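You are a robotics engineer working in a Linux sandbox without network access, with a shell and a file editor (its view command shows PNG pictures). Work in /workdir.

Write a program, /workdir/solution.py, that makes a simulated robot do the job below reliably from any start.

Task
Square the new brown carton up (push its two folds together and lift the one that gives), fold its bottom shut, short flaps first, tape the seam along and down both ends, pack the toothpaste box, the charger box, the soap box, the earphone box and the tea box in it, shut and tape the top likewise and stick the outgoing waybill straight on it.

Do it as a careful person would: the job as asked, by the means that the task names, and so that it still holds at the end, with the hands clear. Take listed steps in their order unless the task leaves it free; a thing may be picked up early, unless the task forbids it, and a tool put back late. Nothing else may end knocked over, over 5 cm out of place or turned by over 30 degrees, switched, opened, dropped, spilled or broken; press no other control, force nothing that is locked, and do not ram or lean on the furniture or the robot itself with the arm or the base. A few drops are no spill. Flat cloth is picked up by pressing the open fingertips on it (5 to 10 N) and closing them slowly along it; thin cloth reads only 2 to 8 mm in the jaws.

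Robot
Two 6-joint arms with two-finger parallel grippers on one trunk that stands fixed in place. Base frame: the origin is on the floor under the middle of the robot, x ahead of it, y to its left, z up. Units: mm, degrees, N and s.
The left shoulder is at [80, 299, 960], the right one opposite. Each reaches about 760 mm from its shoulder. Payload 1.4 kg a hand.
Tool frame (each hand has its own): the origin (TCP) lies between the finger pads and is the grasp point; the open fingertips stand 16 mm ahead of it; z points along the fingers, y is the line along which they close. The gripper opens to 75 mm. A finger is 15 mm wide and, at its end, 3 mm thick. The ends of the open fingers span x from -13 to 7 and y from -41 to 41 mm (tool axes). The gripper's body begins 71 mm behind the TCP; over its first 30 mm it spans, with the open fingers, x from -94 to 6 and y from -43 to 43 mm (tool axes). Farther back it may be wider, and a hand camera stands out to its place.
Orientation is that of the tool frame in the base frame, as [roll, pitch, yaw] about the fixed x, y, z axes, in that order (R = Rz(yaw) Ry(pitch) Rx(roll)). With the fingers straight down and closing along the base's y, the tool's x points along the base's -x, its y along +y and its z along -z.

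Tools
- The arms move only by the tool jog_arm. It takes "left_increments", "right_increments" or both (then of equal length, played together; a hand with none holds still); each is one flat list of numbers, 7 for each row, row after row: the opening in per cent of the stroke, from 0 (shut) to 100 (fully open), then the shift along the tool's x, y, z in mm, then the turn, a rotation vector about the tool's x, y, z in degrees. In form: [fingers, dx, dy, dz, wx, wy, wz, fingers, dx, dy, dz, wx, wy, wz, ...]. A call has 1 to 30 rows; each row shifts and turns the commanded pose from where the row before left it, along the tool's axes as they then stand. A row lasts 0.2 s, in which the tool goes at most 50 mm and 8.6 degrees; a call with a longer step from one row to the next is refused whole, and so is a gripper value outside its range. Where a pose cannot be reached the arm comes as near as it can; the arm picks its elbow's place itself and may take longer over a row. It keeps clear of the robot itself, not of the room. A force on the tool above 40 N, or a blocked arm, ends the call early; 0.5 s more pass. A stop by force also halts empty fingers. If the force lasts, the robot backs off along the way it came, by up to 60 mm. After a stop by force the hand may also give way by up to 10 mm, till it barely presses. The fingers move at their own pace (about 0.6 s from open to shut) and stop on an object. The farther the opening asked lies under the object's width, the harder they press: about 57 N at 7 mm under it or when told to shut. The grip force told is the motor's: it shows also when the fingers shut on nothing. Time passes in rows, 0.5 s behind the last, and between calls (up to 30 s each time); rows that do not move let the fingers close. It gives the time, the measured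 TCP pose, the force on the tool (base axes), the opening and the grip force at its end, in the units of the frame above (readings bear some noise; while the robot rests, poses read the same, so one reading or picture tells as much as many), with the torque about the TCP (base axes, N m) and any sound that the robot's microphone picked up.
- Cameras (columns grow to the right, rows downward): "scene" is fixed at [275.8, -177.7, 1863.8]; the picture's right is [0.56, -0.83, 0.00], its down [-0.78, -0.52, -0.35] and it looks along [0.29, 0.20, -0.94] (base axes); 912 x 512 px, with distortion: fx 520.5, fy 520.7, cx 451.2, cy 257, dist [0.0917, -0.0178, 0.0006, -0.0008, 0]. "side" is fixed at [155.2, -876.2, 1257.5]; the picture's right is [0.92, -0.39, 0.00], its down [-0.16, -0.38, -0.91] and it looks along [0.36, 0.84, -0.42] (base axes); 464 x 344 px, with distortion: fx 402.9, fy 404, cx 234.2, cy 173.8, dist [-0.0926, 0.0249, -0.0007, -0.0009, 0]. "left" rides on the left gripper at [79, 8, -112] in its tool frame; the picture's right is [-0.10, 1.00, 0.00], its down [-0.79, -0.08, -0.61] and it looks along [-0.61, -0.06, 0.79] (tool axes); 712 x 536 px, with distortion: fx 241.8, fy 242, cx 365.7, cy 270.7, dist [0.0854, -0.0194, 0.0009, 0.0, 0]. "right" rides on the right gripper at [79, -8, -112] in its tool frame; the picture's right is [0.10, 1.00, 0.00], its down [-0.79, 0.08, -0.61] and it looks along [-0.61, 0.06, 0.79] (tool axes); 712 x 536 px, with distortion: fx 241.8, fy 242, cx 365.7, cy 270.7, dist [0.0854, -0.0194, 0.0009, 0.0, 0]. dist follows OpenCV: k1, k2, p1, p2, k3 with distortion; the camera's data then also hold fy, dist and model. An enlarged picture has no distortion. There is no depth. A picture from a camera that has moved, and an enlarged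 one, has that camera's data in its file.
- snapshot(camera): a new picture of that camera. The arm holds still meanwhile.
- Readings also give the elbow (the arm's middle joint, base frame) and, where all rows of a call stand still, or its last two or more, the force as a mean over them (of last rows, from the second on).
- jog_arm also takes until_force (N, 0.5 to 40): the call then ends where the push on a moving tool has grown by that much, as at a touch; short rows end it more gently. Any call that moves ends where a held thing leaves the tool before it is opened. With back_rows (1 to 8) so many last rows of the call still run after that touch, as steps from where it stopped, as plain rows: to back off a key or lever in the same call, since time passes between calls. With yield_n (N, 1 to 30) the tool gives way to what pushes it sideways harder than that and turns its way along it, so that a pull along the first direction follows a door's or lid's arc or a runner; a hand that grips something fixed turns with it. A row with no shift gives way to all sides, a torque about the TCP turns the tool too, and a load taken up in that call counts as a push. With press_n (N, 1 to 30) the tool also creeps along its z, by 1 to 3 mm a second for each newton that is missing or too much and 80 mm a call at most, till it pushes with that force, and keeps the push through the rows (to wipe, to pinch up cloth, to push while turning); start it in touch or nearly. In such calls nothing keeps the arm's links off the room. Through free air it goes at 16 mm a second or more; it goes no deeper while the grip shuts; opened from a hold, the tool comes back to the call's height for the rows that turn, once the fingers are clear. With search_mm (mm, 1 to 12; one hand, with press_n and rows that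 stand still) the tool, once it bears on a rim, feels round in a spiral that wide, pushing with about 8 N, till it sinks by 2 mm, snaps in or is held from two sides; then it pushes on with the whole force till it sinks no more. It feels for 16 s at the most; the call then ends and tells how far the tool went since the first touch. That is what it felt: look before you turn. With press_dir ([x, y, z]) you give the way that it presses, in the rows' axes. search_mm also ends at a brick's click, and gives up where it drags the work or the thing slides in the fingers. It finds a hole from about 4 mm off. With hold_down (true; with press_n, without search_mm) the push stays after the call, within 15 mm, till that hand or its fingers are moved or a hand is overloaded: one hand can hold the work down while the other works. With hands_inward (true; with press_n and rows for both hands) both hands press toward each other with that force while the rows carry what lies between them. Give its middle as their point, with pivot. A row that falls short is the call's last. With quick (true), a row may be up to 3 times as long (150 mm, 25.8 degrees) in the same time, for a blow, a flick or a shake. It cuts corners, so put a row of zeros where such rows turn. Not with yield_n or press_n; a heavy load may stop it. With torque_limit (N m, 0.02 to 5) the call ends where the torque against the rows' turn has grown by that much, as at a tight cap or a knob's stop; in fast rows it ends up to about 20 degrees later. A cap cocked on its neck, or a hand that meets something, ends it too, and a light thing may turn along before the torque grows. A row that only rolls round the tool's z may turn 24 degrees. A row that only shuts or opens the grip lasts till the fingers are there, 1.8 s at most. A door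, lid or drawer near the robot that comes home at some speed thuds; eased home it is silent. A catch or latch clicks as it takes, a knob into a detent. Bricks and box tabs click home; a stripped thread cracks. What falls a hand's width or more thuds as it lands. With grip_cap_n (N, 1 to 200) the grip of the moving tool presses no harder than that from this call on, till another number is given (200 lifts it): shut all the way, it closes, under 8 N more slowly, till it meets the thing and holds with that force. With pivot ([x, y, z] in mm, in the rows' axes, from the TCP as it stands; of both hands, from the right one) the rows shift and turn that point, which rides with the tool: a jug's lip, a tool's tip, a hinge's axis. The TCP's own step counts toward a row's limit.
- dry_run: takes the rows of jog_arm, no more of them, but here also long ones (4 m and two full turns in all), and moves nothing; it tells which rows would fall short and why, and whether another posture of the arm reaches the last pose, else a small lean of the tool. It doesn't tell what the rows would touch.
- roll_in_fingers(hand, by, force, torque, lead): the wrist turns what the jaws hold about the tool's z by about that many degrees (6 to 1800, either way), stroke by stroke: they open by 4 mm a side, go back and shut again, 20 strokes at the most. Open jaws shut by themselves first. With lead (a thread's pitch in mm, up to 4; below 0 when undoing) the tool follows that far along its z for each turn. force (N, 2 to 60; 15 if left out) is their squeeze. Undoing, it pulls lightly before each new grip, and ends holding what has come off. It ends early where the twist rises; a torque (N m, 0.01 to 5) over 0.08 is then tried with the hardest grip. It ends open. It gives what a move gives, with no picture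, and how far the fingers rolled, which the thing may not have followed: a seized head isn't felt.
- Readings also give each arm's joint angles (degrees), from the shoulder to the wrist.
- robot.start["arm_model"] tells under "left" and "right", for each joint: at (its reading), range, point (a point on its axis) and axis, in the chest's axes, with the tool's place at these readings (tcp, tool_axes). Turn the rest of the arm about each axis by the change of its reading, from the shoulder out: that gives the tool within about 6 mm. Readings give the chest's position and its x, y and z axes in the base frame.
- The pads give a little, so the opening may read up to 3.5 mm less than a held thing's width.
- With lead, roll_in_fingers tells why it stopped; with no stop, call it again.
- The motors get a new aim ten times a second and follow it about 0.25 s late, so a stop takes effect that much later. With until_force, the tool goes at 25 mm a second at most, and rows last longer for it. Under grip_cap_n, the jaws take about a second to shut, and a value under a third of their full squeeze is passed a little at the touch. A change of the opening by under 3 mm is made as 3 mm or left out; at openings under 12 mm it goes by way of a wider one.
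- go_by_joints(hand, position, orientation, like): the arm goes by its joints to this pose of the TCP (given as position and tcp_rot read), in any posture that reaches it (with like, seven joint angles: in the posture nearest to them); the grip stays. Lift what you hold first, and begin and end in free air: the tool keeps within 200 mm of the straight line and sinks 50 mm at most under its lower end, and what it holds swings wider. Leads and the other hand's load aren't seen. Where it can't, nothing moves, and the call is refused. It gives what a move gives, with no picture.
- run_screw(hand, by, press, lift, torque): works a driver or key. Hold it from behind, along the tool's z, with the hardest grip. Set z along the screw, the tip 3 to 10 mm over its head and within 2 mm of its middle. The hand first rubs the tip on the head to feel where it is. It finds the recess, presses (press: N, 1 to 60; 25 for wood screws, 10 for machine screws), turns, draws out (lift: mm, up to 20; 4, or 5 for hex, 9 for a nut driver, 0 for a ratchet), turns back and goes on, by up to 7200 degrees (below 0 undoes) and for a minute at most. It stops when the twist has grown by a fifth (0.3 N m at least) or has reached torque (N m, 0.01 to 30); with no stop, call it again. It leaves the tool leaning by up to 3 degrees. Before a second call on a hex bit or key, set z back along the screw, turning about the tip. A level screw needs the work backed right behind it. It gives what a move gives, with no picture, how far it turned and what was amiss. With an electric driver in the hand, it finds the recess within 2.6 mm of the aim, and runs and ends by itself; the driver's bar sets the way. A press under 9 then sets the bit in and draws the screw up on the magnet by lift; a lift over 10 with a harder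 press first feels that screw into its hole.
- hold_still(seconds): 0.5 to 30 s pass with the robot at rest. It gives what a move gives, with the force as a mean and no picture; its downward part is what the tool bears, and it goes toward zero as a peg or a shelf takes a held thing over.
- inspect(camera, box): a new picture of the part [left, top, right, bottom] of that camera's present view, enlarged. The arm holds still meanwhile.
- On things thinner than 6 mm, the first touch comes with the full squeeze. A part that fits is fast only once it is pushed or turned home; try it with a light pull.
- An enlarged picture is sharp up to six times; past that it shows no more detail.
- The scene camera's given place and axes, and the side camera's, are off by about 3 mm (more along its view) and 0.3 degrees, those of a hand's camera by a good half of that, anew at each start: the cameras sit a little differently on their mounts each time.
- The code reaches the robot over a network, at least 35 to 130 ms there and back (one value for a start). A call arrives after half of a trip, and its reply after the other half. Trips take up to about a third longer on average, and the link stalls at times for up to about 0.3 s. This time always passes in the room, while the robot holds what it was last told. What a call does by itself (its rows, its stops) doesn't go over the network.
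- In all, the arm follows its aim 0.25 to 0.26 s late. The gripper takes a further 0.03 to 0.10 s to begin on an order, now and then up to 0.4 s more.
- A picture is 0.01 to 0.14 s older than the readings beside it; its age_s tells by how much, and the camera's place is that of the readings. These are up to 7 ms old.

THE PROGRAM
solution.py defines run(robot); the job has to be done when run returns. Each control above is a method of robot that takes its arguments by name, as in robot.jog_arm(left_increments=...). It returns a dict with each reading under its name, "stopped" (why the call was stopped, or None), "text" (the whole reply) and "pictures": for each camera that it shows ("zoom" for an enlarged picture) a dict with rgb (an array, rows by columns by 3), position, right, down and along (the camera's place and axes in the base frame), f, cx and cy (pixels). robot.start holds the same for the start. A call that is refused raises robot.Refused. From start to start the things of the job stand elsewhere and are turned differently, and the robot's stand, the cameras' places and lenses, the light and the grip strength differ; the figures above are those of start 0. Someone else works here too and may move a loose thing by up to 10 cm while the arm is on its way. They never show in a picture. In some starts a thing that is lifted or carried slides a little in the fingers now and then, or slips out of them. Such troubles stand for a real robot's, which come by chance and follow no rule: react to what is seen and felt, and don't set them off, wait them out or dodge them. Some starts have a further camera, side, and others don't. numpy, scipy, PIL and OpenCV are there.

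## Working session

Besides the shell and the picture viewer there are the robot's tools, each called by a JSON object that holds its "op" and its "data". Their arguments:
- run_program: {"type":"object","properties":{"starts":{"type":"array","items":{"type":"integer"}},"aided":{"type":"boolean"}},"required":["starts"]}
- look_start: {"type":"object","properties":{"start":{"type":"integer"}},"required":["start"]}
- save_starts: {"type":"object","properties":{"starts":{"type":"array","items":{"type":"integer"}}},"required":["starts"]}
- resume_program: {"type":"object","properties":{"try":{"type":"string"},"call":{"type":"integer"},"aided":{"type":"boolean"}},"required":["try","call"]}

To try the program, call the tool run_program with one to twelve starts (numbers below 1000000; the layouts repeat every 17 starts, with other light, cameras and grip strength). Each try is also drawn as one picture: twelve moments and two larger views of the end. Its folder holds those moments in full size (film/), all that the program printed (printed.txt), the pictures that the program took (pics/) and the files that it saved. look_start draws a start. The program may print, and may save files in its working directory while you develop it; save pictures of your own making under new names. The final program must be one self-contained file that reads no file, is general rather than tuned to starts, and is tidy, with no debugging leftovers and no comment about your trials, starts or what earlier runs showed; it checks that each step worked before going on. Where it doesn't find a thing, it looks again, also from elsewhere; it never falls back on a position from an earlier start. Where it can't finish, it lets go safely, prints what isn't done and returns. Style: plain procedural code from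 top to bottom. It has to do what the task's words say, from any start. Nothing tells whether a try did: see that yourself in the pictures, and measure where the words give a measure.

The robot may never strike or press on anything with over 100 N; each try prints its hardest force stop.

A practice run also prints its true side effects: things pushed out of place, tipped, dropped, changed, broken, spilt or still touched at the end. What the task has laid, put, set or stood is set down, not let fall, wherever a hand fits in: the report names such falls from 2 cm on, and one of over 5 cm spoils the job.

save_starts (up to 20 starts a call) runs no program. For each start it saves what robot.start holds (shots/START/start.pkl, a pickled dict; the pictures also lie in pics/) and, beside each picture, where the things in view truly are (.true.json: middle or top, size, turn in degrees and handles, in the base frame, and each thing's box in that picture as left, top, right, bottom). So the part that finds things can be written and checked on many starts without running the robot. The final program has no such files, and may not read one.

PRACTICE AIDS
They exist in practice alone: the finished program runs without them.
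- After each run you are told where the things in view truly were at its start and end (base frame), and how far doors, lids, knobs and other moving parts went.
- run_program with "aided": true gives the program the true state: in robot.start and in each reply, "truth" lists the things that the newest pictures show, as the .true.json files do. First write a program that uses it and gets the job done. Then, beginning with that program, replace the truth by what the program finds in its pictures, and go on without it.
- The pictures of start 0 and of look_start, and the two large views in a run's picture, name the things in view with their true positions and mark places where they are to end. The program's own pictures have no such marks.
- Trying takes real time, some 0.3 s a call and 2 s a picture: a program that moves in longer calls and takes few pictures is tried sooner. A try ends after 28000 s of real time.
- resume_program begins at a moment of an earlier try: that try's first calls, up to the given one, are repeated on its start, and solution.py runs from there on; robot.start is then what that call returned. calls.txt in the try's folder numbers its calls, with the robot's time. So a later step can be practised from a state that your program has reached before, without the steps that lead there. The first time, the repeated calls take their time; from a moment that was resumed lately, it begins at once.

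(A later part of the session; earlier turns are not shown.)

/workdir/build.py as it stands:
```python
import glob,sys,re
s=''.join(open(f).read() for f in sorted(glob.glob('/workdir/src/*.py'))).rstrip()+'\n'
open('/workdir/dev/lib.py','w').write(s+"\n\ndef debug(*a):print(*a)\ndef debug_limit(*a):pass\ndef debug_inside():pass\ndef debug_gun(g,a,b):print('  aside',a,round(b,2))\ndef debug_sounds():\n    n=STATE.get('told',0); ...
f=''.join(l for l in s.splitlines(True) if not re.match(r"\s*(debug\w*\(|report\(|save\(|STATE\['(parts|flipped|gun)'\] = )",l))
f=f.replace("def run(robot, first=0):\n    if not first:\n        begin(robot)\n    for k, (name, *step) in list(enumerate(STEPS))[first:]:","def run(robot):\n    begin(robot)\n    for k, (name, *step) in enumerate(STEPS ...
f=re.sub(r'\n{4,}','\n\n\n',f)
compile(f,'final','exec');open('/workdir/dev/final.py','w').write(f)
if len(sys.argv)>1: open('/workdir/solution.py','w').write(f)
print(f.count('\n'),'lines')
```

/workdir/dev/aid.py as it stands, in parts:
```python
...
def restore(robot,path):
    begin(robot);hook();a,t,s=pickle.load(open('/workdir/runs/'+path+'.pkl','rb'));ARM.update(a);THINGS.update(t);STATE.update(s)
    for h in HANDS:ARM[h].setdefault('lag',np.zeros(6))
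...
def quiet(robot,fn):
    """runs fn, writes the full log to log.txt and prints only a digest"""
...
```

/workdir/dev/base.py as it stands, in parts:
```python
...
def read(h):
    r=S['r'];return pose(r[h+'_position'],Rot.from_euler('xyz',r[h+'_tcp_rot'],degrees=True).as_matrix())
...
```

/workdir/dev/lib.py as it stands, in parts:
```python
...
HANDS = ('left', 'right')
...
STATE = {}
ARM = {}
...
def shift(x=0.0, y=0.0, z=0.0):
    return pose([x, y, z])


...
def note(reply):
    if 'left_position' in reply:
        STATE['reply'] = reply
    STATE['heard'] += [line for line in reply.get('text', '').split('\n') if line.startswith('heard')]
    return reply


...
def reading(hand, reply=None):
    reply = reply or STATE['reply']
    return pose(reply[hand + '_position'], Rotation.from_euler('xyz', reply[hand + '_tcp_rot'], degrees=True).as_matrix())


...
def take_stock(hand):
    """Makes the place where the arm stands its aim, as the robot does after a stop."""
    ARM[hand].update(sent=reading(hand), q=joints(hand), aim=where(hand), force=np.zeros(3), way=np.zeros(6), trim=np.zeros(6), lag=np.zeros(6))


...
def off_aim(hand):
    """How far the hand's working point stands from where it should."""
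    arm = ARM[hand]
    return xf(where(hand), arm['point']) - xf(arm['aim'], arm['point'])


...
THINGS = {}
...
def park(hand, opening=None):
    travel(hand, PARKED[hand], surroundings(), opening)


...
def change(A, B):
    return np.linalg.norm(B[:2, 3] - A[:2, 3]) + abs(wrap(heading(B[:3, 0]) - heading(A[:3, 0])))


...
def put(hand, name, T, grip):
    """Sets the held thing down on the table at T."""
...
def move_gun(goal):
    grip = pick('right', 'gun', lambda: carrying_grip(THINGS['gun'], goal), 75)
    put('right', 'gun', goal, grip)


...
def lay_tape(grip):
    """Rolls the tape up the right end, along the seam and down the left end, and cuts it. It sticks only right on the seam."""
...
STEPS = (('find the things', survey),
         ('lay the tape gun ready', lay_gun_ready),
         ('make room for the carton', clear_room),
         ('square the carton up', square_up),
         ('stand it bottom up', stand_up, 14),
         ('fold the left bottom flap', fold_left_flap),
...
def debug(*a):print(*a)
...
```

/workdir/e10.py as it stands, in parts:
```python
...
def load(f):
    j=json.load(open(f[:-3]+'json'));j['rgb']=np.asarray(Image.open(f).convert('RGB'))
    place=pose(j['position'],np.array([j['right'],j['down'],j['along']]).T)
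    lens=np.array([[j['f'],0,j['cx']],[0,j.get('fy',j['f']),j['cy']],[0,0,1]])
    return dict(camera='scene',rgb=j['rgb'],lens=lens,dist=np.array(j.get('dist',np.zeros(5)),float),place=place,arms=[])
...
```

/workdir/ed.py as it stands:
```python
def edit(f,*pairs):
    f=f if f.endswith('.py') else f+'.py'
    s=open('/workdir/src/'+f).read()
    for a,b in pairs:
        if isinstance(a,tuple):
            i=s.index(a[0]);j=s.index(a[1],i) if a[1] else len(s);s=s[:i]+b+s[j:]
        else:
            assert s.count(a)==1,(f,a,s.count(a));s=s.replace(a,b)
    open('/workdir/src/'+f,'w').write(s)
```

```bash
cd /workdir && D=runs/171_start255; sed -n 505,545p $D/trace.txt | cut -c1-230; sed -n 180,215p $D/log.txt | cut -c1-200
```

```text
1049.1 settle<lay_tape<tape_seam r at [ 568 -126  889] off [5 0 2] give 16 F [-7  0 -5] gap 21.8 dq [ 0  1  1  1  0 -3]
1049.9 settle<lay_tape<tape_seam r at [ 565 -126  888] off [3 0 1] give 8 F [ 5  0 -3] gap 21.8 dq [ 0 -1  1  2  0 -3]
1050.7 settle<lay_tape<tape_seam r at [ 562 -125  886] off [ 0  0 -1] give 7 F [-1 -1 -4] gap 21.8 dq [ 0 -1  1  2  0 -3]
1052.0 follow<roll<lay_tape r at [ 552 -120  880] off [ 2 -2 -7] give 6 F [ 7  0 -3] gap 21.8 dq [ 0 -1  1  1  0 -3] | l at [369   3 923] off [-18  14 -12] give 111 F [-3  2 23] gap 51.9 dq [ 0  7  5  9 -1  0]
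1053.0 follow<roll<lay_tape r at [ 543 -113  885] off [ 2 -1 -2] give 4 F [ 7  0 -2] gap 21.8 dq [ 0 -1  0  1  0 -2] | l at [369   3 923] off [-18  14 -12] give 111 F [-3  3 22] gap 51.9 dq [ 0  7  5  9 -1  0]
1054.1 follow<roll<lay_tape r at [ 525 -104  884] off [-3  0 -3] give 19 F [ 3 -2 -5] gap 21.8 dq [ 1 -1  1  3 -2  0] | l at [369   1 924] off [-18  12 -11] give 106 F [-5  4 23] gap 51.9 dq [ 0  7  5  9 -1  0]
1055.1 follow<roll<lay_tape r at [ 523 -102  886] off [-4  1 -1] give 45 F [ 8 -3 -4] gap 21.8 dq [ 2 -1  2  6 -6  4] | l at [371   0 926] off [-16  12  -9] give 101 F [-6  5 24] gap 51.9 dq [0 7 5 7 0 0]
1056.1 follow<roll<lay_tape r at [ 523 -101  900] off [-1  0 -2] give 44 F [ 5 -4 -8] gap 21.8 dq [ 2 -1 -1  9 -6  4] | l at [371   0 926] off [-16  12  -9] give 101 F [-6  6 24] gap 51.9 dq [0 7 5 7 0 0]
1057.1 follow<roll<lay_tape r at [ 523 -103  914] off [-1 -2 -2] give 36 F [ 2 -2 -8] gap 21.8 dq [ 2  0 -2  7 -5  3] | l at [371   0 925] off [-16  12 -10] give 103 F [-5  5 23] gap 51.9 dq [ 0  7  5  7 -1  0]
1058.1 follow<roll<lay_tape r at [521 -98 937] off [-3  3  7] give 20 F [ 5 -1 -3] gap 21.8 dq [ 1  0 -1  5 -3  1] | l at [370   1 925] off [-16  12 -10] give 107 F [-4  4 22] gap 51.9 dq [ 0  7  5  8 -1  0]
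1059.1 follow<roll<lay_tape r at [512 -93 944] off [-12   8   6] give 10 F [-1 -1 -6] gap 21.8 dq [ 0  1 -2  4 -2 -1] | l at [370   1 925] off [-17  12 -10] give 108 F [-5  4 22] gap 51.9 dq [ 0  7  5  8 -1  0]
1060.5 follow<roll<lay_tape r at [509 -89 944] off [2 0 1] give 1 F [ 3  1 -2] gap 21.8 dq [ 0  0 -1  1  0 -2] | l at [369   1 925] off [-17  12 -10] give 113 F [-5  5 23] gap 51.9 dq [ 0  7  5  9 -1  0]
1061.5 follow<roll<lay_tape r at [507 -89 943] off [ 3 -1 -2] give 30 F [7 0 2] gap 21.8 dq [ 0  1  1  5  1 -2] | l at [369   1 925] off [-17  12 -10] give 113 F [-6  5 23] gap 51.9 dq [ 0  7  5 10 -1  0]
1062.5 follow<roll<lay_tape r at [504 -90 941] off [ 2 -4 -4] give 62 F [8 0 6] gap 21.8 dq [ 0  2  2  9  1 -2] | l at [369   1 925] off [-17  12 -10] give 113 F [-5  4 22] gap 51.9 dq [ 0  7  5 10 -1  0]
1064.1 follow<roll<lay_tape r at [497 -85 941] off [ 12 -10   0] give 71 F [5 0 7] gap 21.8 dq [ 0  3  2 10  0  1] | l at [369   1 925] off [-17  12 -10] give 113 F [-5  5 22] gap 51.9 dq [ 0  7  5 10 -1  0]
1065.7 follow<roll<lay_tape r at [476 -69 941] off [ 9 -5  0] give 76 F [ 2 -2  6] gap 21.8 dq [ 0  3  2 11 -1  2] | l at [369   1 925] off [-17  12 -10] give 113 F [-5  5 22] gap 51.9 dq [ 0  7  5 10 -1  0]
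1069.9 follow<hold_lid<lay_tape l at [354  10 987] off [1 0 2] give 6 F [ 4 -3  2] gap 52.1 dq [ 0 -1  1  1  0  0]
1073.2 travel<hold_lid<lay_tape l at [409  52 977] off [-1  0 -1] give 1 F [-9  0 -3] gap 0.0 dq [ 0  1 -1  1 -1  0]
1076.6 follow<hold_lid<lay_tape l at [409  53 930] off [ 0  1 -3] give 68 F [ 1  0 16] gap 0.0 dq [ 0  4  3  0 10 -2]
1079.1 follow<roll<lay_tape r at [451 -54 941] off [ 9 -6  0] give 83 F [4 0 7] gap 21.8 dq [ 0  3  2 13 -1  5] | l at [409  53 930] off [-1  1 -3] give 68 F [ 1  0 16] gap 0.0 dq [ 0  4  3 -1 10 -3]
1081.1 follow<roll<lay_tape r at [427 -37 940] off [ 9 -6  0] give 85 F [3 1 7] gap 21.8 dq [ 0  2  1 14 -2  7] | l at [409  53 930] off [-1  1 -3] give 68 F [ 1  0 16] gap 0.0 dq [ 0  4  3 -1 10 -3]
1083.5 follow<roll<lay_tape r at [403 -21 940] off [10 -5  0] give 81 F [2 1 8] gap 21.8 dq [ 0  2  0 15 -2 10] | l at [409  53 930] off [-1  1 -3] give 68 F [ 0  0 15] gap 0.0 dq [ 0  4  3  0 10 -3]
1085.5 follow<roll<lay_tape r at [381  -4 939] off [12 -4 -1] give 76 F [ 1 -1  8] gap 21.8 dq [ 1  2  0 15 -3 12] | l at [409  53 930] off [-1  1 -3] give 68 F [ 1  0 15] gap 0.0 dq [ 0  4  3  0 10 -3]
1087.8 follow<roll<lay_tape r at [355  17 938] off [10  1  0] give 57 F [ 1 -2  8] gap 21.8 dq [ 1  1 -1 14 -2 14] | l at [409  53 930] off [-1  1 -3] give 68 F [ 2  0 16] gap 0.0 dq [ 0  4  3  0 10 -3]
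1089.3 follow<roll<lay_tape r at [336  36 942] off [ 2 13  3] give 20 F [1 0 5] gap 21.8 dq [ 0 -1 -3 12 -1 11] | l at [409  53 930] off [-1  1 -3] give 68 F [ 2  0 16] gap 0.0 dq [ 0  4  3  0 10 -3]
1090.3 follow<roll<lay_tape r at [323  46 940] off [-5 20  2] give 27 F [ 1 -5 -6] gap 21.8 dq [ 0 -2 -6  8  0  7] | l at [409  53 930] off [-1  1 -3] give 68 F [ 1  1 16] gap 0.0 dq [ 0  4  3  0 10 -3]
1091.5 follow<roll<lay_tape r at [313  55 945] off [-4 20  6] give 30 F [ 1 -6 -5] gap 21.8 dq [ 0 -2 -6  8  1  5] | l at [409  53 930] off [-1  1 -3] give 68 F [ 0  0 15] gap 0.0 dq [ 0  4  3  0 10 -3]
1092.6 follow<roll<lay_tape r at [309  62 935] off [ 1 22  8] give 18 F [ 0  0 -4] gap 21.8 dq [ 0 -3 -5  9  1  6] | l at [409  53 930] off [-1  1 -3] give 68 F [ 1  0 16] gap 0.0 dq [ 0  4  3  0 10 -3]
1093.6 follow<roll<lay_tape r at [310  62 922] off [ 2 23 11] give 18 F [ 0  0 -1] gap 21.8 dq [ 0 -3 -4  9  1  6] | l at [409  53 930] off [-1  1 -3] give 68 F [ 1 -1 16] gap 0.0 dq [ 0  4  3  0 10 -3]
1094.6 follow<roll<lay_tape r at [320  57 924] off [ 4 22 15] give 28 F [ 0  4 -3] gap 21.8 dq [ 0 -5 -4 10  1  6] | l at [409  53 930] off [-1  1 -3] give 68 F [ 2  0 17] gap 0.0 dq [ 0  4  3  0 10 -3]
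1095.4 follow<roll<lay_tape r at [326  48 926] off [ 6 15 17] give 27 F [-2 10 -4] gap 21.8 dq [-1 -5 -4 10  2  5] | l at [409  53 930] off [-1  1 -3] give 69 F [ 3  1 16] gap 0.0 dq [ 0  4  3  1 10 -3]
1096.4 follow<roll<lay_tape r at [327  46 927] off [ 7 14 18] give 33 F [-4  6 -4] gap 21.8 dq [-1 -5 -4 13  5  2] | l at [409  54 930] off [-1  1 -3] give 71 F [ 2 -2 15] gap 0.0 dq [ 0  4  3  2 11 -3]
1097.4 follow<roll<lay_tape r at [329  47 922] off [10 14 23] give 22 F [-4  2  0] gap 21.8 dq [-1 -4 -3 14  5  3] | l at [409  53 930] off [-1  1 -3] give 71 F [ 1 -1 16] gap 0.0 dq [ 0  4  3  2 11 -3]
1098.4 follow<roll<lay_tape r at [329  48 915] off [10 15 25] give 20 F [-5  3 -1] gap 21.8 dq [-1 -4 -3 13  4  3] | l at [409  53 930] off [-1  1 -3] give 71 F [ 1 -2 16] gap 0.0 dq [ 0  4  3  2 11 -3]
1099.2 follow<roll<lay_tape r at [329  49 909] off [10 16 24] give 20 F [-4  1 -2] gap 21.8 dq [-1 -4 -2 13  4  3] | l at [409  53 930] off [-1  1 -3] give 71 F [ 1 -2 16] gap 0.0 dq [ 0  4  3  2 11 -3]
1100.0 follow<roll<lay_tape r at [329  49 907] off [10 16 22] give 20 F [-4  3 -3] gap 21.8 dq [ 0 -5 -3 13  4  3] | l at [409  53 930] off [-1  1 -3] give 71 F [ 2 -2 15] gap 0.0 dq [ 0  4  3  2 11 -3]
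1100.8 follow<roll<lay_tape r at [328  50 907] off [10 16 22] give 20 F [-3  4 -4] gap 21.8 dq [ 0 -5 -3 13  5  3] | l at [409  53 930] off [-1  1 -3] give 71 F [ 2  0 16] gap 0.0 dq [ 0  4  3  2 11 -3]
1102.4 follow<roll<lay_tape r at [327  51 914] off [15 13  3] give 34 F [ 1  1 -9] gap 21.8 dq [ 1 -5 -5 11  2  5] | l at [409  53 930] off [-1  0 -3] give 68 F [-2  0 15] gap 0.0 dq [ 0  4  3  0 11 -3]
1103.8 follow<roll<lay_tape r at [319  55 902] off [21  9  7] give 34 F [-1  1 -9] gap 21.8 dq [ 0 -5 -5 10  0  6] | l at [409  53 930] off [-1  0 -3] give 68 F [-2 -1 15] gap 0.0 dq [ 0  4  3  0 11 -3]
1105.4 follow<roll<lay_tape r at [289  73 920] off [19  7  5] give 37 F [-1 -1 -7] gap 21.8 dq [-1 -3 -6  9  0  6] | l at [409  53 930] off [-1  0 -3] give 68 F [-1  1 15] gap 0.0 dq [ 0  4  3  0 11 -2]
1107.0 follow<roll<lay_tape r at [272  79 947] off [16  5  2] give 40 F [ 0  0 -8] gap 21.8 dq [-2 -1 -8  8 -1  7] | l at [409  53 930] off [-1  0 -3] give 68 F [-1  0 14] gap 0.0 dq [ 0  4  3  0 11 -3]
  roll [127.  -0. -42.] 54
far wall th 88.2 [444 -37 875] az 146 xz 0 Z [  0   0 100] fl [91 90 90 90] [-3  1 -2] [0 0 1] give 81 30
  roll [135.   2. -48.] 54
  roll [150.   4. -41.] 45
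  roll [185.   3. -22.] 35
  roll [200.   5.   9.] 30
  roll [201.   3.  42.] 30  snap
cut th 88.2 [444 -37 875] az 146 xz 0 Z [  0   0 100] fl [91 90 90 90] [-2 -1 -1] [-2 -2 -7] give 10 44
cut short: 431 stopped in row 30 (right hand): the arm was blocked; the commanded pose is now the measured one
again: stopped in row 30 (right hand): the arm was blocked; the commanded pose is now the measured one
cut short: 25 stopped in row 2 (right hand): the arm was blocked; the commanded pose is now the measured one
cut short: 26 stopped in row 3 (right hand): the arm was blocked; the commanded pose is now the measured one
  found [438. -43.] 145.6 88.0 [90. 90. 90. 90.  0.  0.  0.  0.] 0.88
rest th 88.2 [444 -38 875] az 146 xz 0 Z [  0   0 100] fl [91 90 90 90] [ 1  1 -1] [ 24  15 -12] give 3 31
  near gun 0.64 [36. 25.] -2
hold the gun 40 5
  near gun 0.4 [5. 7.] 0
  alike 0.89 561.0
  alike 0.89 586.0
  gap 21.8 [ 6.2 -3.   2. ]
hold the seam 70 45
  outline 160 0.76
held th 88.2 [444 -38 875] az 146 xz 0 Z [  0   0 100] fl [91 90 90 90] [-15  13 -12] [ -5 -13  -4] give 116 38
saved gun at 696.0
  aside 5 0.29 | seen y -0 true roll -6 roller -6
  roll [-162.   -7.  -37.] 0
  roll [-149.   -6.  -41.] 0
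  roll [-123.   -6.  -40.] 0
  roll [-121.   -5.  -39.] 0  rip
  roll [-120.   -0.  -31.] 0
  roll [-115.    1.   -5.] 0  rip
  roll [-97.   6.   1.] 0
  roll [-109.   -4.    2.] 2
  roll [-105.   10.    1.] 3  rip
  roll [-102.   11.   -0.] 4
  roll [-89.  -5.  -2.] 9  rip
```

```bash
cd /workdir && cat dev/aid.py | head -120; grep -l "was blocked" runs/1[0-7]*/log.txt 2>/dev/null | wc -l; grep -h "cut short.*was blocked" runs/1[3-7]*/log.txt | cut -c1-110 | sort | uniq -c | sort -rn | head -20
```

```text
from lib import *
import lib, pickle, time
from PIL import Image
np.set_printoptions(precision=1,suppress=True,linewidth=170)
ERR16={'left':np.array([0.02,0.13,0.12,-0.37,-0.12,-0.43,-2.,0.09,-0.53]),'right':np.array([0.43,0.36,-0.42,0.25,0.94,-1.0,0.32,0.8,0.])}
TR={}
def truths(cams=('scene','side')):
    seen={}
    for c in cams:
        try: seen.update({t['name']:t for t in STATE['robot'].snapshot(camera=c)['truth']})
        except STATE['robot'].Refused: pass
    TR.update(seen);return seen
def true_carton():
    """in the frame whose z points to the bottom end (or the top, once STATE['flipped']), x towards the left wall"""
    t=truths();n='new brown carton';get=lambda s:t.get((n+' '+s).strip())
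    sides=['left','right','back','front']
    P=[get('left wall'),get('right wall'),get('back wall'),get('')]+[get(f'{s} {e} flap') for e in('bottom','top') for s in sides]
    old=STATE.get('true flaps',np.zeros(8));fl=np.array([p['now'] if p else o for p,o in zip(P[4:],old)]);STATE['true flaps']=fl
    th=P[0]['now'] if P[0] else P[1]['now'] if P[1] else 180-P[2]['now'] if P[2] else STATE.get('true corner',90.);STATE['true corner']=th
    # x to the left wall, z to the bottom: y points from the back wall to the front wall
    order=[0,1,3,2];P=[P[4*j+i] for j in range(3) for i in order];fl=fl[[0,1,3,2,4,5,7,6]]
    C=np.array([b[0] for b in panels(carton(np.eye(4),th,fl))]);k=[i for i,p in enumerate(P) if p]
    A=C[k];B=np.array([P[i]['centre'] for i in k])
    R=Rotation.align_vectors(B-B.mean(0),A-A.mean(0))[0].as_matrix();T=pose(B.mean(0)-R@A.mean(0),R)
    if STATE.get('flipped'):T=T@pose([0,0,0],rot(X,180));th=180-th;fl=fl[[4,5,7,6,0,1,3,2]]
    return carton(T,th,fl)
def report(tag):
    if 'truth' not in STATE['reply']:return print(tag,*[off_aim(h).round().astype(int) for h in HANDS])
    try:b=true_carton()
    except Exception as e:return print(tag,'no truth')
    T=b['pose']
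    print(tag,'th',round(b['corner'],1),T[:3,3].round().astype(int),'az %.0f'%heading(T[:3,0]),'xz %.0f'%(100*T[2,0]),'Z',(T[:3,2]*100).round().astype(int),'fl',b['flaps'][:4].round().astype(int),*[off_aim(h).round().astype(int) for h in HANDS],'give',*[int(np.linalg.norm(ARM[h]['sent'][:3,3]-reading(h)[:3,3])) for h in HANDS],*debug_sounds())
    return b
def fake_find():
    b=report('seen');T=b['pose'];az=heading(T[:3,0]);R=rot(Z,-az)@T[:3,:3]
    a=np.degrees(np.arctan2(R[2,1],R[1,1]));STATE['carton']=set_down(b,T[:2,3],rot(Z,az)@rot(X,90*round(a/90)));return STATE['carton']
def hook():
    lib.report=report;lib.save=save;lib.debug_gun=debug_gun;lib.debug_inside=lambda:'truth' in STATE['reply'] and inside()
def debug_gun(grip,a,b):
    t='-'
    if 'truth' in STATE['reply']:
        C=inv(true_carton()['pose']);g=TR.get('blue tape gun');c,h=xf(C,g['centre'])[1]-1,xf(C,g['handles'][0])[1]
        t='roll %.0f roller %.0f'%(h+(c-h)*1.3,h+(c-h)*2.45)
    print('  aside',a,round(b,2),'| seen y %.0f'%(a+xf(inv(STATE['carton']['pose'])@where('right')@inv(grip),ROLLER)[1]),'true',t)
def save(name='state'):
    STATE.pop('last views',None)
    for v in STATE['whole'].values():v.pop('tint',None)
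    pickle.dump((ARM,THINGS,{k:v for k,v in STATE.items() if k not in('robot','reply')}),open(name+'.pkl','wb'));print('saved',name,'at',STATE['reply']['clock'])
def restore(robot,path):
    begin(robot);hook();a,t,s=pickle.load(open('/workdir/runs/'+path+'.pkl','rb'));ARM.update(a);THINGS.update(t);STATE.update(s)
    for h in HANDS:ARM[h].setdefault('lag',np.zeros(6))
def _proj(c,P):
    q=(np.atleast_2d(P)-c['position'])@np.array([c['right'],c['down'],c['along']]).T
    return q[:,:2]/q[:,2:]*c['f']+[c['cx'],c['cy']]
def shots(name,P,r=200,cams=('side',)):
    for cam in cams:
        c=STATE.setdefault('cams',{}).get(cam)
        if c is None:c=STATE['cams'][cam]=STATE['robot'].snapshot(camera=cam)['pictures'][cam]
        u=_proj(c,P)[0];k=r*c['f']/np.linalg.norm(np.array(P)-c['position']);H,W=c['rgb'].shape[:2]
        p=STATE['robot'].inspect(camera=cam,box=[int(v) for v in(max(0,u[0]-k),max(0,u[1]-k),min(W,u[0]+k),min(H,u[1]+k))])['pictures']['zoom']
        Image.fromarray(p['rgb']).save(f'{name}_{cam}.png')
def check_things():
    tr=truths();o=[]
    for n,T in THINGS.items():
        k={'gun':'blue tape gun','feeder':'outgoing waybill'}.get(n,n);at={'gun':[93.9,16.4,0],'feeder':[-36,0,0]}.get(n,[0,0,0])
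        if k in tr:o+=[n[:5],np.r_[(xf(T,at)-tr[k]['centre'])[:2],wrap(heading(T[:,0])-tr[k]['yaw']-90*(n=='feeder'),180)].round().astype(int)]
    print(*o)
def check_gun(grip):
    g=truths(('scene','side','right')).get('blue tape gun');G=where('right')@inv(grip)
    if g:print('   gun true-model (gun axes)',G[:3,:3].T@(g['centre']-xf(G,[93.9,16.4,29])),g.get('tilt'))
def snap(name,cam):
    Image.fromarray(STATE['robot'].snapshot(camera=cam)['pictures'][cam]['rgb']).save(name+'.png')
def ends(tag='',hands=(('left',1),('right',-1))):
    C=STATE['carton']['pose']
    for hand,s in hands:
        target=xf(C,[112*s,0,20])
        turns=[lean(heading(-s*C[:3,0])+o,t,sp) for o in range(-60,61,15) for t in (30,40,50,60,70) for sp in range(-180,180,30)]
        poses=np.array([placed(target-d*R@SIGHT,R,CAMERA_AT) for R in turns for d in (200,240)])
        sc=rate(hand,poses[:,None],surroundings(),75)
        k=np.argmax(np.minimum(sc,10)+20*((poses[:,:3,:3]@SIGHT)@(-s*C[:3,0])))
        travel(hand,poses[k],surroundings(),100);wait(.6)
        shots(tag+'end',target,110,(hand,));park(hand)
def fix_things(names=None,limit=30):
    tr=truths()
    for n in names or BOXES:
        if n in tr and n in THINGS and np.linalg.norm(THINGS[n][:2,3]-tr[n]['centre'][:2])>limit:
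            THINGS[n]=pose([*tr[n]['centre'][:2],TABLE],rot(Z,tr[n]['yaw']));print('fixed',n)
def inside():
    b=true_carton();tr=truths(('scene','left'));C=inv(b['pose'])
    print('inside',*[(n[:3],(xf(C,tr[n]['centre'])+[0,0,47]).round().astype(int).tolist(),round(wrap(tr[n]['yaw']-heading(b['pose'][:3,0]),180)),tr[n].get('tilt')) for n in BOXES if n in tr and n not in THINGS])
def lab(tag,cams=('scene',),hand='right'):
    t=truths(('scene','side','right')).get('outgoing waybill')
    print(tag,t and (t['centre'],t['yaw'],t.get('tilt'),t['foot_top_z']),'gap',finger_gap('right'),off_aim('right').round(1),*debug_sounds())
    shots(tag,t['centre'] if t else xf(where('right'),[0,0,40]),100,cams)
    if hand:shots2(tag,hand,t['centre'] if t else xf(where('right'),[0,0,40]))
def shots2(tag,hand,P):
    v=look(hand,np.array(P,float),90);Image.fromarray(v['rgb']).save(tag+'_hand.png')
lib.lab=lab

import builtins,io
def quiet(robot,fn):
    """runs fn, writes the full log to log.txt and prints only a digest"""
    hook();f=open('log.txt','w',buffering=1);L=[]
    def pr(*a,**k):
        b=io.StringIO();builtins.print(*a,file=b,**k);t=b.getvalue();f.write(t);L.append(t)
    lib.print=pr;globals()['print']=pr
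    import sys
    tf=open('trace.txt','w',buffering=1);send0=lib.send
    def send(tracks,*a,**k):
        ok=None
        try:send0(tracks,*a,**k);ok=True
        finally:note_trace(tracks,ok)
    def note_trace(tracks,ok):
        fr=sys._getframe(2);names=[]
        while fr and len(names)<3:
            if fr.f_code.co_name not in('<lambda>','run'):names.append(fr.f_code.co_name)
            fr=fr.f_back
        r=STATE['reply']
        tf.write('%.1f %s %s\n'%(r['clock'],'<'.join(names),' | '.join('%s at %s off %s give %d F %s gap %.1f dq %s'%(h[0],xf(where(h),ARM[h]['point']).round().astype(int),off_aim(h).round().astype(int),np.linalg.norm(ARM[h]['sent'][:3,3]-reading(h)[:3,3]),np.round(r[h+'_contact_force']).astype(int),finger_gap(h),(posture(h,ARM[h]['sent'])-joints(h)).round().astype(int)) for h in tracks)+('' if ok else ' CUT')))
    lib.send=send
14
      2 cut short: 8 stopped in row 1 (left hand): the arm was blocked; the commanded pose is now the measured one
      2 cut short: 12 stopped in row 1 (left hand): the arm was blocked; the commanded pose is now the measured one
      1 cut short: 431 stopped in row 30 (right hand): the arm was blocked; the commanded pose is now the measured one
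      1 cut short: 38 stopped in row 1 (left hand): the arm was blocked (hand on something outside); the commanded pos
      1 cut short: 35 stopped in row 4 (left hand): the arm was blocked (hand on something outside); the commanded pos
      1 cut short: 26 stopped in row 3 (right hand): the arm was blocked; the commanded pose is now the measured one
      1 cut short: 25 stopped in row 2 (right hand): the arm was blocked; the commanded pose is now the measured one
      1 cut short: 15 stopped in row 6 (right hand): the arm was blocked; the commanded pose is now the measured one
      1 cut short: 13 stopped in row 11 (right hand): the arm was blocked (hand on something outside); the commanded p
      1 cut short: 10 stopped in row 1 (left hand): the arm was blocked; the commanded pose is now the measured one
```

```bash
cd /workdir && D=runs/171_start255; awk '$1>=620 && $1<=670' $D/trace.txt | cut -c1-230; ls $D/film $D/pics | head -30; sed -n 120,140p dev/aid.py | cut -c1-200
```

```text
620.9 follow<roll<lay_tape r at [271  69 972] off [-2 -2 -8] give 45 F [ 0  0 -6] gap 21.8 dq [ 0 -2 -2 -4  1 -1] | l at [423  46 931] off [-2  0 -2] give 74 F [-2  0 16] gap 0.0 dq [ 0  5  3  4  9 -3]
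624.1 follow<lay_tape<tape_seam l at [424  45 992] off [-2 -1 -1] give 10 F [-1 -1 -3] gap 0.0 dq [ 0 -1 -1  1  1  0]
626.8 travel<park<tape_seam l at [200 299 994] off [-3 -1  0] give 4 F [ 3 -1  2] gap 0.0 dq [-1  0  0  0  1 -1]
634.4 travel<put<tape_seam r at [ 661   10 1104] off [0 0 0] give 0 F [-1  0 -2] gap 21.8 dq [0 0 0 0 0 0] CUT
635.9 follow<recover<attempt l at [201 295 994] off [0 0 0] give 0 F [ 0  1 -1] gap 0.0 dq [0 0 0 0 0 0] | r at [ 658    9 1078] off [0 0 0] give 0 F [ 1  1 -2] gap 21.8 dq [0 0 0 0 0 0] CUT
637.3 follow<back_off<recover r at [ 631   11 1120] off [ 5 -2 29] give 25 F [ 7  2 -3] gap 21.8 dq [ 0 -2 -1  0  0  1]
639.0 follow<back_off<recover r at [ 619    8 1092] off [0 0 0] give 0 F [ 0  0 -2] gap 21.8 dq [0 0 0 0 0 0] CUT
639.8 travel<park<recover l at [203 301 993] off [ 0  1 -1] give 4 F [-1 -2 -1] gap 0.0 dq [ 0  0 -1  0  1  0]
644.3 travel<put<recover r at [ 557 -270  843] off [36 19 17] give 35 F [ 2  0 -2] gap 21.8 dq [-4 -3  0  7  3 -4]
645.1 settle<put<recover r at [ 533 -288  832] off [12  1  6] give 39 F [ 0  1 -5] gap 21.8 dq [-3 -4 -1  8  4 -5]
645.9 settle<put<recover r at [ 525 -293  832] off [ 4 -4  6] give 38 F [ 5 -2 -4] gap 21.8 dq [-3 -4 -1  8  4 -5]
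646.7 settle<put<recover r at [ 522 -290  829] off [ 1 -1  3] give 35 F [-1  0 -4] gap 21.8 dq [-3 -3 -1  7  4 -4]
647.5 settle<put<recover r at [ 522 -290  827] off [ 1 -1  1] give 35 F [ 0  0 -3] gap 21.8 dq [-3 -2 -2  7  4 -4]
649.7 follow<put<recover r at [ 536 -283  775] off [15  6  9] give 48 F [-1  0  0] gap 21.8 dq [-5 -3  1  6  5 -5]
650.7 let_go<put<recover r at [ 414 -386  759] off [40 28  0] give 50 F [-2  0  7] gap 21.8 dq [-5 -1  2  4  6 -6]
652.3 fingers<let_go<put r at [ 418 -385  755] off [44 29 -3] give 53 F [-1  0  2] gap 51.8 dq [-5 -2  2  6  6 -6]
654.1 follow<put<recover r at [ 411 -392  840] off [37 22 -4] give 41 F [-1  1 -2] gap 51.8 dq [-3 -3 -1  8  6 -5]
658.9 travel<park<recover r at [ 227 -285  982] off [ 24  15 -12] give 31 F [3 0 2] gap 51.8 dq [ 0  3 -5 10  5 -2]
659.7 travel<park<withdraw l at [204 301 993] off [ 1  1 -1] give 3 F [-1  0 -2] gap 0.0 dq [0 0 0 0 1 0]
660.5 travel<park<withdraw r at [ 227 -285  982] off [ 24  15 -12] give 31 F [ 3 -1  2] gap 51.8 dq [ 0  3 -5 10  5 -2]
663.6 travel<look_from<find_thing r at [ 400 -380  929] off [27 17 -3] give 26 F [-4  2  0] gap 51.8 dq [-1  1 -5  8  6 -3]
668.3 travel<pick<take_gun r at [ 454 -365  847] off [39 22  3] give 44 F [-1  1  2] gap 55.9 dq [-4 -2  0 10  6 -6]
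runs/171_start255/film:
00_0s.png
01_366s.png
02_497s.png
03_601s.png
04_724s.png
05_918s.png
06_1037s.png
07_1088s.png
08_1159s.png
09_1256s.png
10_1306s.png
11_1353s.png

runs/171_start255/pics:
000_left.json
000_left.png
000_right.json
000_right.png
000_scene.json
000_scene.png
000_side.json
000_side.png
003_scene.json
003_scene.png
004_zoom.json
004_zoom.png
008_left.json
008_left.png
012_left.json
    lib.send=send
    try:fn()
    except Exception:
        import traceback;pr(traceback.format_exc())
    finally:
        steps=[l for l in L if l.startswith('STEP')]
        builtins.print(steps[-1].strip() if steps else '','| cuts',sum(l.startswith('cut short') for l in L),'retries',sum(l.startswith('again') for l in L),'|',L[-1].split('Not done')[0][-400:])
```

```bash
cd /workdir && sed -n 1,80p src/j_tape.py | cut -c1-220; sed -n 60,77p src/c_room.py; sed -n 100,172p src/i_pick.py | cut -c1-200; python - <<'E'
import pickle,glob
p=sorted(glob.glob('shots/*/start.pkl'))[0]
print([k for k in pickle.load(open(p,'rb'))])
E
```

```text
# ---------------------------------------------------------------- taping

ROLLER = np.array([230.0, -34, 28])
TAIL = 43      # the tape goes this far down the ends; from top and bottom it then nearly meets
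TAPE_WAY = [(-160, -TAIL, 0), (-125, 0, 0), (-100, 12, 3), (-30, 12, 20), (40, 12, 35), (110, 12, 50), (137, -10, 54), (126, -TAIL, 54), (200, 15, 30)]


def gun_grip(slant, reverse):
    """On the handle, as near to the roll as the fingers' sloping backs allow."""
    along = 42 if reverse else min(42, 23 + slant)
    return pose([along, 0, 25 if reverse else 30], rot(Y, -slant) @ lean(spin=180 * reverse))


def carrying_grip(*places):
    slants = range(40, 0, -5)
    scores = rate('right', [[up @ T @ gun_grip(slant, False) for T in places for up in (np.eye(4), shift(z=85))] for slant in slants],
                  surroundings('gun'), 60)
    return gun_grip(choose('take the gun', slants, np.minimum(scores, 12)), False)


def gun_at(s, z, tilt):
    """The gun with its roller at s along the seam and z over the lid, its handle tilted forward from upright."""
    return STATE['carton']['pose'] @ placed([s, 0, z + LID], rot(Y, tilt) @ np.array([-Z, -X, Y]).T, ROLLER)


def gun_stand():
    """A free place where the gun can be put with one grip and taken with the reverse one, which taping needs."""
    site = work_site()
    box = [block([*site[:2] - [10, 8], TABLE], site[2], [LENGTH + 50, WIDTH + 50, 320])]
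    feeder = bulk('feeder', THINGS['feeder'])
    places = [pose([x, y, TABLE], rot(Z, yaw)) for x in range(220, 561, 10) for y in range(-480, -139, 20)
              for yaw in (*range(-110, -39, 10), *range(40, 111, 10))]
    scores = np.full(len(places), 20.0)
    for grip, later in ((carrying_grip(THINGS['gun']), []), (gun_grip(0, True), box), (gun_grip(20, True), box)):
        scores = np.minimum(scores, rate('right', [[T @ grip, shift(z=85) @ T @ grip] for T in places], surroundings('gun') + later, 60))
    for k in np.flatnonzero(scores > -2):
        blocks = bulk('gun', places[k])
        x, y, _ = corners(blocks).reshape(-1, 3).T
        fingers_room = [(xf(places[k], 42 * X), places[k][:3, :3], np.array([50, 70, 0]))]
        scores[k] = min(scores[k], apart(blocks, box + feeder), 5 + apart(fingers_room, feeder[1:]) / 3,
                        x.min() - STATE['front'] + 45, y.min() - THINGS['feeder'][1, 3] + 80)
        scores[k] += 0.1 * min(apart(blocks, box), 60)
    return choose('turn the gun', places, scores)


def move_gun(goal):
    grip = pick('right', 'gun', lambda: carrying_grip(THINGS['gun'], goal), 75)
    put('right', 'gun', goal, grip)


def take_gun():
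    """Takes the gun from its stand in the reverse grip."""
    def best_grip():
        grips = [gun_grip(slant, True) for slant in range(0, 26, 5)]
        return choose('hold the gun', grips, np.minimum(
            rate('right', [[THINGS['gun'] @ grip] for grip in grips], surroundings('gun'), 60) + 15,
            rate('right', [[gun_at(*at) @ grip for at in TAPE_WAY] for grip in grips], ROOM + STATE['walls'], 22)))

    if STATE['retries'] and change(THINGS['gun'], STATE['stand']) > 20:
        move_gun(STATE['stand'])
    grip = pick('right', 'gun', best_grip, 75)
    ARM['right']['point'] = xf(inv(grip), ROLLER)
    return grip


def hold_seam():
    """Presses both long flaps shut with the left hand's open fingers."""
    C = STATE['carton']['pose']

    def above(tilt, height):
        return C @ placed([45, 0, LID + 5 + height], lean(180, tilt), TIP)

    tilts = (30, 35, 40, 45)
    tilt = choose('hold the seam', tilts, rate('left', [[above(t, 0), above(t, 60)] for t in tilts], surroundings('carton'), 55) + np.array(tilts) / 2)
    travel('left', above(tilt, 60), surroundings(), 70)
    settle('left')
    if carton_moved():
        return hold_seam()
def choose(what, options, scores):
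    """The best option; after a trouble, any one that is nearly as good."""
    scores = np.asarray(scores, float)
    best = int(np.argmax(scores + 5 * np.random.random(len(scores)) * (scores > 0) * (STATE['retries'] > 0)))
    debug(what, round(scores[best]), options[best] if np.ndim(options[best]) < 2 else best) if 'enter' not in what else 0
    if scores[best] < -2:
        fail(f'no room to {what}')
    return options[best]


def free_hands():
    return [hand for hand in HANDS if not ARM[hand]['load']]


def park(hand, opening=None):
    travel(hand, PARKED[hand], surroundings(), opening)


            points = grid(THINGS[name] @ shift(*part['at'], part['size'][2]), *reach)
            image, shown = sample(seen, tint(seen).transpose(1, 2, 0), points) * np.float32([2, 2, 1]), grow(unhidden(seen, points) > 0.01, -4)
            rows.append(np.dstack([(cv2.GaussianBlur(image, (0, 0), 1.5) - cv2.GaussianBlur(image, (0, 0), 5)) * shown[..., None], shown]))
        patterns.append(rows)
    sums = sum(np.array([cv2.matchTemplate(*map(np.ascontiguousarray, pair), cv2.TM_CCORR) for pair in (
        (b[..., :3], a[..., :3]), (b[..., 3], (a[..., :3] ** 2).sum(2)), ((b[..., :3] ** 2).sum(2), a[..., 3]))]) for a, b in zip(*patterns))
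    debug('  alike', np.max(sums[0] / np.sqrt(sums[1] * sums[2] + 1)).round(2), sums[1].max().round())
    return sums[1].max() < 6 or np.max(sums[0] / np.sqrt(sums[1] * sums[2] + 1)) > 0.35


def reach_round(hand, name, grip, wary):
    """Lowers the open fingers round a thing. Tells whether they got there; when wary, also whether it has stayed in its place."""
    view = look(hand)
    score, T = search_near(name, [view, look('scene')])
    if change(THINGS[name], T) < 15 and score > 0.3:
        THINGS[name] = T
    elif wary:
        return False
    low = THINGS[name] @ grip
    for height in (48, 20, 0):
        follow(12 if height > 20 else 8, **{hand: blend(low, lifted(hand, 85, low), height / 85, TIP)})
        if off_aim(hand)[2] <= 8 or STATE['reply'][hand + '_contact_force'][2] < 7:
            settle(hand, within=9 if height == 20 else 1.5)
        if height < 48 and off_aim(hand)[2] > 8:
            return False
        if height != 20:
            earlier, view = view, look(hand)
            if wary and not looks_alike(name, earlier, view):
                return False
    return True


def pick(hand, name, best_grip, opening=100):
    """Takes a thing by the grip that suits where it lies, and lifts it. Gives that grip, in the thing's frame."""
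    for attempt in range(6):
        before = THINGS[name]
        if attempt == 2:
            for other in [other for other in BOXES if other in THINGS and other != name]:
                if apart(bulk(other, THINGS[other]), bulk(name, before)) < 110:
                    find_thing(other, hand)
        find_thing(name, hand)
        wary = attempt == 0 or change(before, THINGS[name]) > 15
        grip = best_grip()
        travel(hand, lifted(hand, 85, THINGS[name] @ grip), surroundings(), opening)
        if reach_round(hand, name, grip, wary):
            fingers(5, **{hand: 0})
            debug('  gap', finger_gap(hand), off_aim(hand).round(1))
            if holds(hand, name):
                weight, centre = WEIGHTS[name]
                ARM[hand].update(held=held_balls(name, grip), weight=[(weight * Z, xf(inv(grip), centre))], load=(name, THINGS.pop(name), grip))
                follow(12, **{hand: lifted(hand, 70)})
                return grip
            fingers(4, **{hand: opening})
        debug('again pick')
        follow(15, **{hand: lifted(hand, 85, THINGS[name] @ grip)})
    return fail(f'the {name} cannot be gripped')


def let_go(hand, opening):
    ARM[hand].update(held=None, load=None, weight=[], point=TIP, trim=np.zeros(6))
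    send({hand: [command(hand, ARM[hand]['q'])] * 2})
    fingers(4, **{hand: opening})


def put(hand, name, T, grip):
    """Sets the held thing down on the table at T."""
    travel(hand, lifted(hand, 60, T @ grip), surroundings())
    settle(hand)
    follow(8, **{hand: T @ grip})
    let_go(hand, min(90, finger_gap(hand) / 0.75 + 40))
    THINGS[name] = T
    follow(15, **{hand: lifted(hand, 85)})
['stopped', 'text', 'clock', 'left_position', 'left_tcp_rot', 'left_contact_force', 'left_wrist_torque', 'left_finger_gap', 'left_grip_force', 'left_joint angles', 'left_elbow', 'right_position', 'right_tcp_rot', 'right_contact_force', 'right_wrist_torque', 'right_finger_gap', 'right_grip_force', 'right_joint angles', 'right_elbow', 'chest position', 'chest axes', 'pictures', 'arm_model']
```

```bash
cd /workdir && cp -r src src_170 && python - <<'E'
from ed import edit
edit('j_tape',
("grip = shift(z=-aside * (clear > 0.18)) @ grip","grip = shift(z=-aside * (clear > 0.18 and abs(aside) < 17)) @ grip"),
("""    lay_tape(grip)
    park('left')
    put('right', 'gun', STATE['stand'], grip)
    park('right')
""","""    lay_tape(grip)


def lay_gun_down():
    park('left')
    if ARM['right']['load']:
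        put('right', 'gun', STATE['stand'], ARM['right']['load'][2])
    elif change(THINGS['gun'], STATE['stand']) > 20:
        move_gun(STATE['stand'])
    park('right')
"""))
edit('m_run',
("""         ('tape the bottom', tape_seam),
""","""         ('tape the bottom', tape_seam),
         ('lay the tape gun down', lay_gun_down),
"""),
("""         ('tape the top', tape_seam),
""","""         ('tape the top', tape_seam),
         ('lay the tape gun down again', lay_gun_down),
"""))
edit('b_arm',
("weight=[], held=None, load=None)\n        take_stock(hand)","weight=[], held=None, load=None, stopped=False)\n        take_stock(hand)"),
("""        if not reply['stopped']:
            ARM[hand]['sent'] = reading(hand, reply)
""","""        if reply['stopped']:
            ARM[hand]['stopped'] = True
        else:
            ARM[hand]['sent'] = reading(hand, reply)
"""),
("""def travel(hand, T, blocks, opening=None):
    \"\"\"Takes the hand to T through free air, by a way that keeps clear of the blocks and the other arm.\"\"\"
    arm = ARM[hand]
""","""def realign(hand):
    \"\"\"After a stop the arm sags, so the pose from which its rows count is known only roughly. This sets it anew, in free air.\"\"\"
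    T = ARM[hand]['sent']
    angles = Rotation.from_matrix(T[:3, :3]).as_euler('xyz', degrees=True)
    with suppress(STATE['robot'].Refused):
        reply = note(STATE['robot'].go_by_joints(hand=hand, position=T[:3, 3].tolist(), orientation=angles.tolist(),
                                                 like=STATE['reply'][hand + '_joint angles']))
        ARM[hand]['stopped'] = bool(reply['stopped'])
        debug('realigned', off_aim(hand).round(), reply['text'][:150])


def travel(hand, T, blocks, opening=None):
    \"\"\"Takes the hand to T through free air, by a way that keeps clear of the blocks and the other arm.\"\"\"
    arm = ARM[hand]
    if arm['stopped']:
        realign(hand)
"""))
E
python build.py && cat > solution.py <<'E'
import sys; sys.path.insert(0,'/workdir/dev')
from aid import *
def run(robot):
    restore(robot,'171_start255/s8');lib.STEPS=STEPS[:11]
    for h in HANDS:ARM[h]['stopped']=False
    quiet(robot,lambda:lib.run(robot,8))
E
python - <<'E'
import re
run='171_start255'
t=float(re.findall(r'saved s8 at ([\d.]+)',open(f'/workdir/runs/{run}/log.txt').read())[-1])
L=[l.split() for l in open(f'/workdir/runs/{run}/calls.txt')]
print([' '.join(l) for l in L if abs(float(l[1])-t)<0.06])
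E
grep -n "saved" runs/171_start255/log.txt
```

```text
2652 lines
['423 519.9 s jog_arm']
8:saved s1 at 120.2
18:saved s2 at 159.0
20:saved s3 at 159.0
49:saved s4 at 272.6
58:saved s5 at 303.7
85:saved s6 at 393.9
108:saved s7 at 457.2
130:saved s8 at 519.9
141:saved gun at 550.0
167:saved edge at 600.4
203:saved gun at 696.0
228:saved edge at 746.4
267:saved gun at 885.3
307:saved gun at 1036.8
333:saved edge at 1087.8
375:saved gun at 1242.5
401:saved edge at 1293.5
```

{"op": "resume_program", "data": {"try": "171_start255", "call": 423, "aided": true}}

```text
start 255: the program ran to its end; ended at 725 s after 180 calls; force stops 0; side effects: none; picture: runs/173_start255/film.png
truly, at the start (base frame, mm): new brown carton middle [505.0, 99.0, 752.0], turned -68.0 degrees; toothpaste box middle [484.0, 305.0, 767.0], turned -7.0 degrees; new brown carton inside top [463.0, 82.0, 828.0], turned -68.0 degrees; charger box middle [617.0, 342.0, 767.0], turned -9.0 degrees; soap box middle [493.0, 398.0, 765.0], turned 154.0 degrees; earphone box middle [725.0, 379.0, 764.0], turned 6.0 degrees; tea box middle [676.0, 196.0, 770.0], turned 105.0 degrees; outgoing waybill middle [545.0, -448.0, 825.0], turned -69.0 degrees; new brown carton left bottom flap middle [413.0, 100.0, 758.0], turned to 0.0 degrees (shut 90.0, open 0.0); new brown carton front bottom flap middle [422.0, 66.0, 752.0], turned to 0.0 degrees (shut 90.0, open 0.0); new brown carton left wall middle [492.0, 131.0, 758.0], turned to 2.0 degrees (shut 90.0, open 0.0); new brown carton back bottom flap middle [478.0, -74.0, 761.0], turned to 0.0 degrees (shut 90.0, open 0.0); new brown carton right bottom flap middle [495.0, -105.0, 754.0], turned to -0.0 degrees (shut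 90.0, open 0.0); new brown carton left top flap middle [571.0, 163.0, 758.0], turned to 0.0 degrees (shut 90.0, open 0.0); new brown carton back wall middle [560.0, -41.0, 761.0], turned to 178.0 degrees (shut 90.0, open 0.0); new brown carton front top flap middle [587.0, 132.0, 752.0], turned to 0.0 degrees (shut 90.0, open 0.0)
truly, at the end (base frame, mm): new brown carton middle [394.0, 5.0, 905.0], turned -89.0 degrees; toothpaste box middle [484.0, 305.0, 767.0], turned -7.0 degrees; new brown carton inside top [439.0, 5.0, 829.0], turned -89.0 degrees; charger box middle [617.0, 342.0, 767.0], turned -9.0 degrees; soap box middle [493.0, 398.0, 765.0], turned 154.0 degrees; earphone box middle [725.0, 379.0, 764.0], turned 6.0 degrees; tea box middle [676.0, 196.0, 770.0], turned 105.0 degrees; outgoing waybill middle [545.0, -448.0, 825.0], turned -69.0 degrees; door lever middle [189.0, 572.0, 1021.0], turned to -0.0 degrees (shut 0.0, open 40.0); new brown carton right top flap middle [312.0, -111.0, 829.0], turned to -0.0 degrees (shut 90.0, open 0.0); new brown carton left top flap middle [307.0, 112.0, 828.0], turned to 1.0 degrees (shut 90.0, open 0.0); blue tape gun middle [409.0, -356.0, 779.0], turned 50.0 degrees; new brown carton right wall middle [397.0, -110.0, 829.0], turned to 88.2 degrees (shut 90.0, open 0.0); new brown carton left wall middle [392.0, 114.0, 828.0], turned to 88.2 degrees (shut 90.0, open 0.0); new brown carton front top flap middle [306.0, 3.0, 905.0], turned to 0.1 degrees (shut 90.0, open 0.0); new brown carton left bottom flap middle [440.0, 77.0, 830.0], turned to 90.0 degrees (shut 90.0, open 0.0)
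truly, parts that move: new brown carton left bottom flap turns from 90 (shut) to 0 (open) degrees: 0 at the start, 0 to 150.8 on the way, 90 at the end; new brown carton front bottom flap turns from 90 (shut) to 0 (open) degrees: 0 at the start, 0 to 90.4 on the way, 90.3 at the end; new brown carton left wall turns from 90 (shut) to 0 (open) degrees: 2 at the start, 2 to 135 on the way, 88.2 at the end; new brown carton back bottom flap turns from 90 (shut) to 0 (open) degrees: 0 at the start, -12 to 90.4 on the way, 90.2 at the end; new brown carton right bottom flap turns from 90 (shut) to 0 (open) degrees: -0 at the start, -0.1 to 136.4 on the way, 90 at the end; new brown carton left top flap turns from 90 (shut) to 0 (open) degrees: 0 at the start, 0 to 4.9 on the way, 1 at the end; new brown carton back wall turns from 90 (shut) to 0 (open) degrees: 178 at the start, 45 to 178 on the way, 91.8 at the end; new brown carton front top flap turns from 90 (shut) to 0 (open) degrees: 0 at the start, -3.6 to 4.1 on the way, 0.1 at the end
STEP 10 lay the carton on its side | cuts 3 retries 1 | Done.
```

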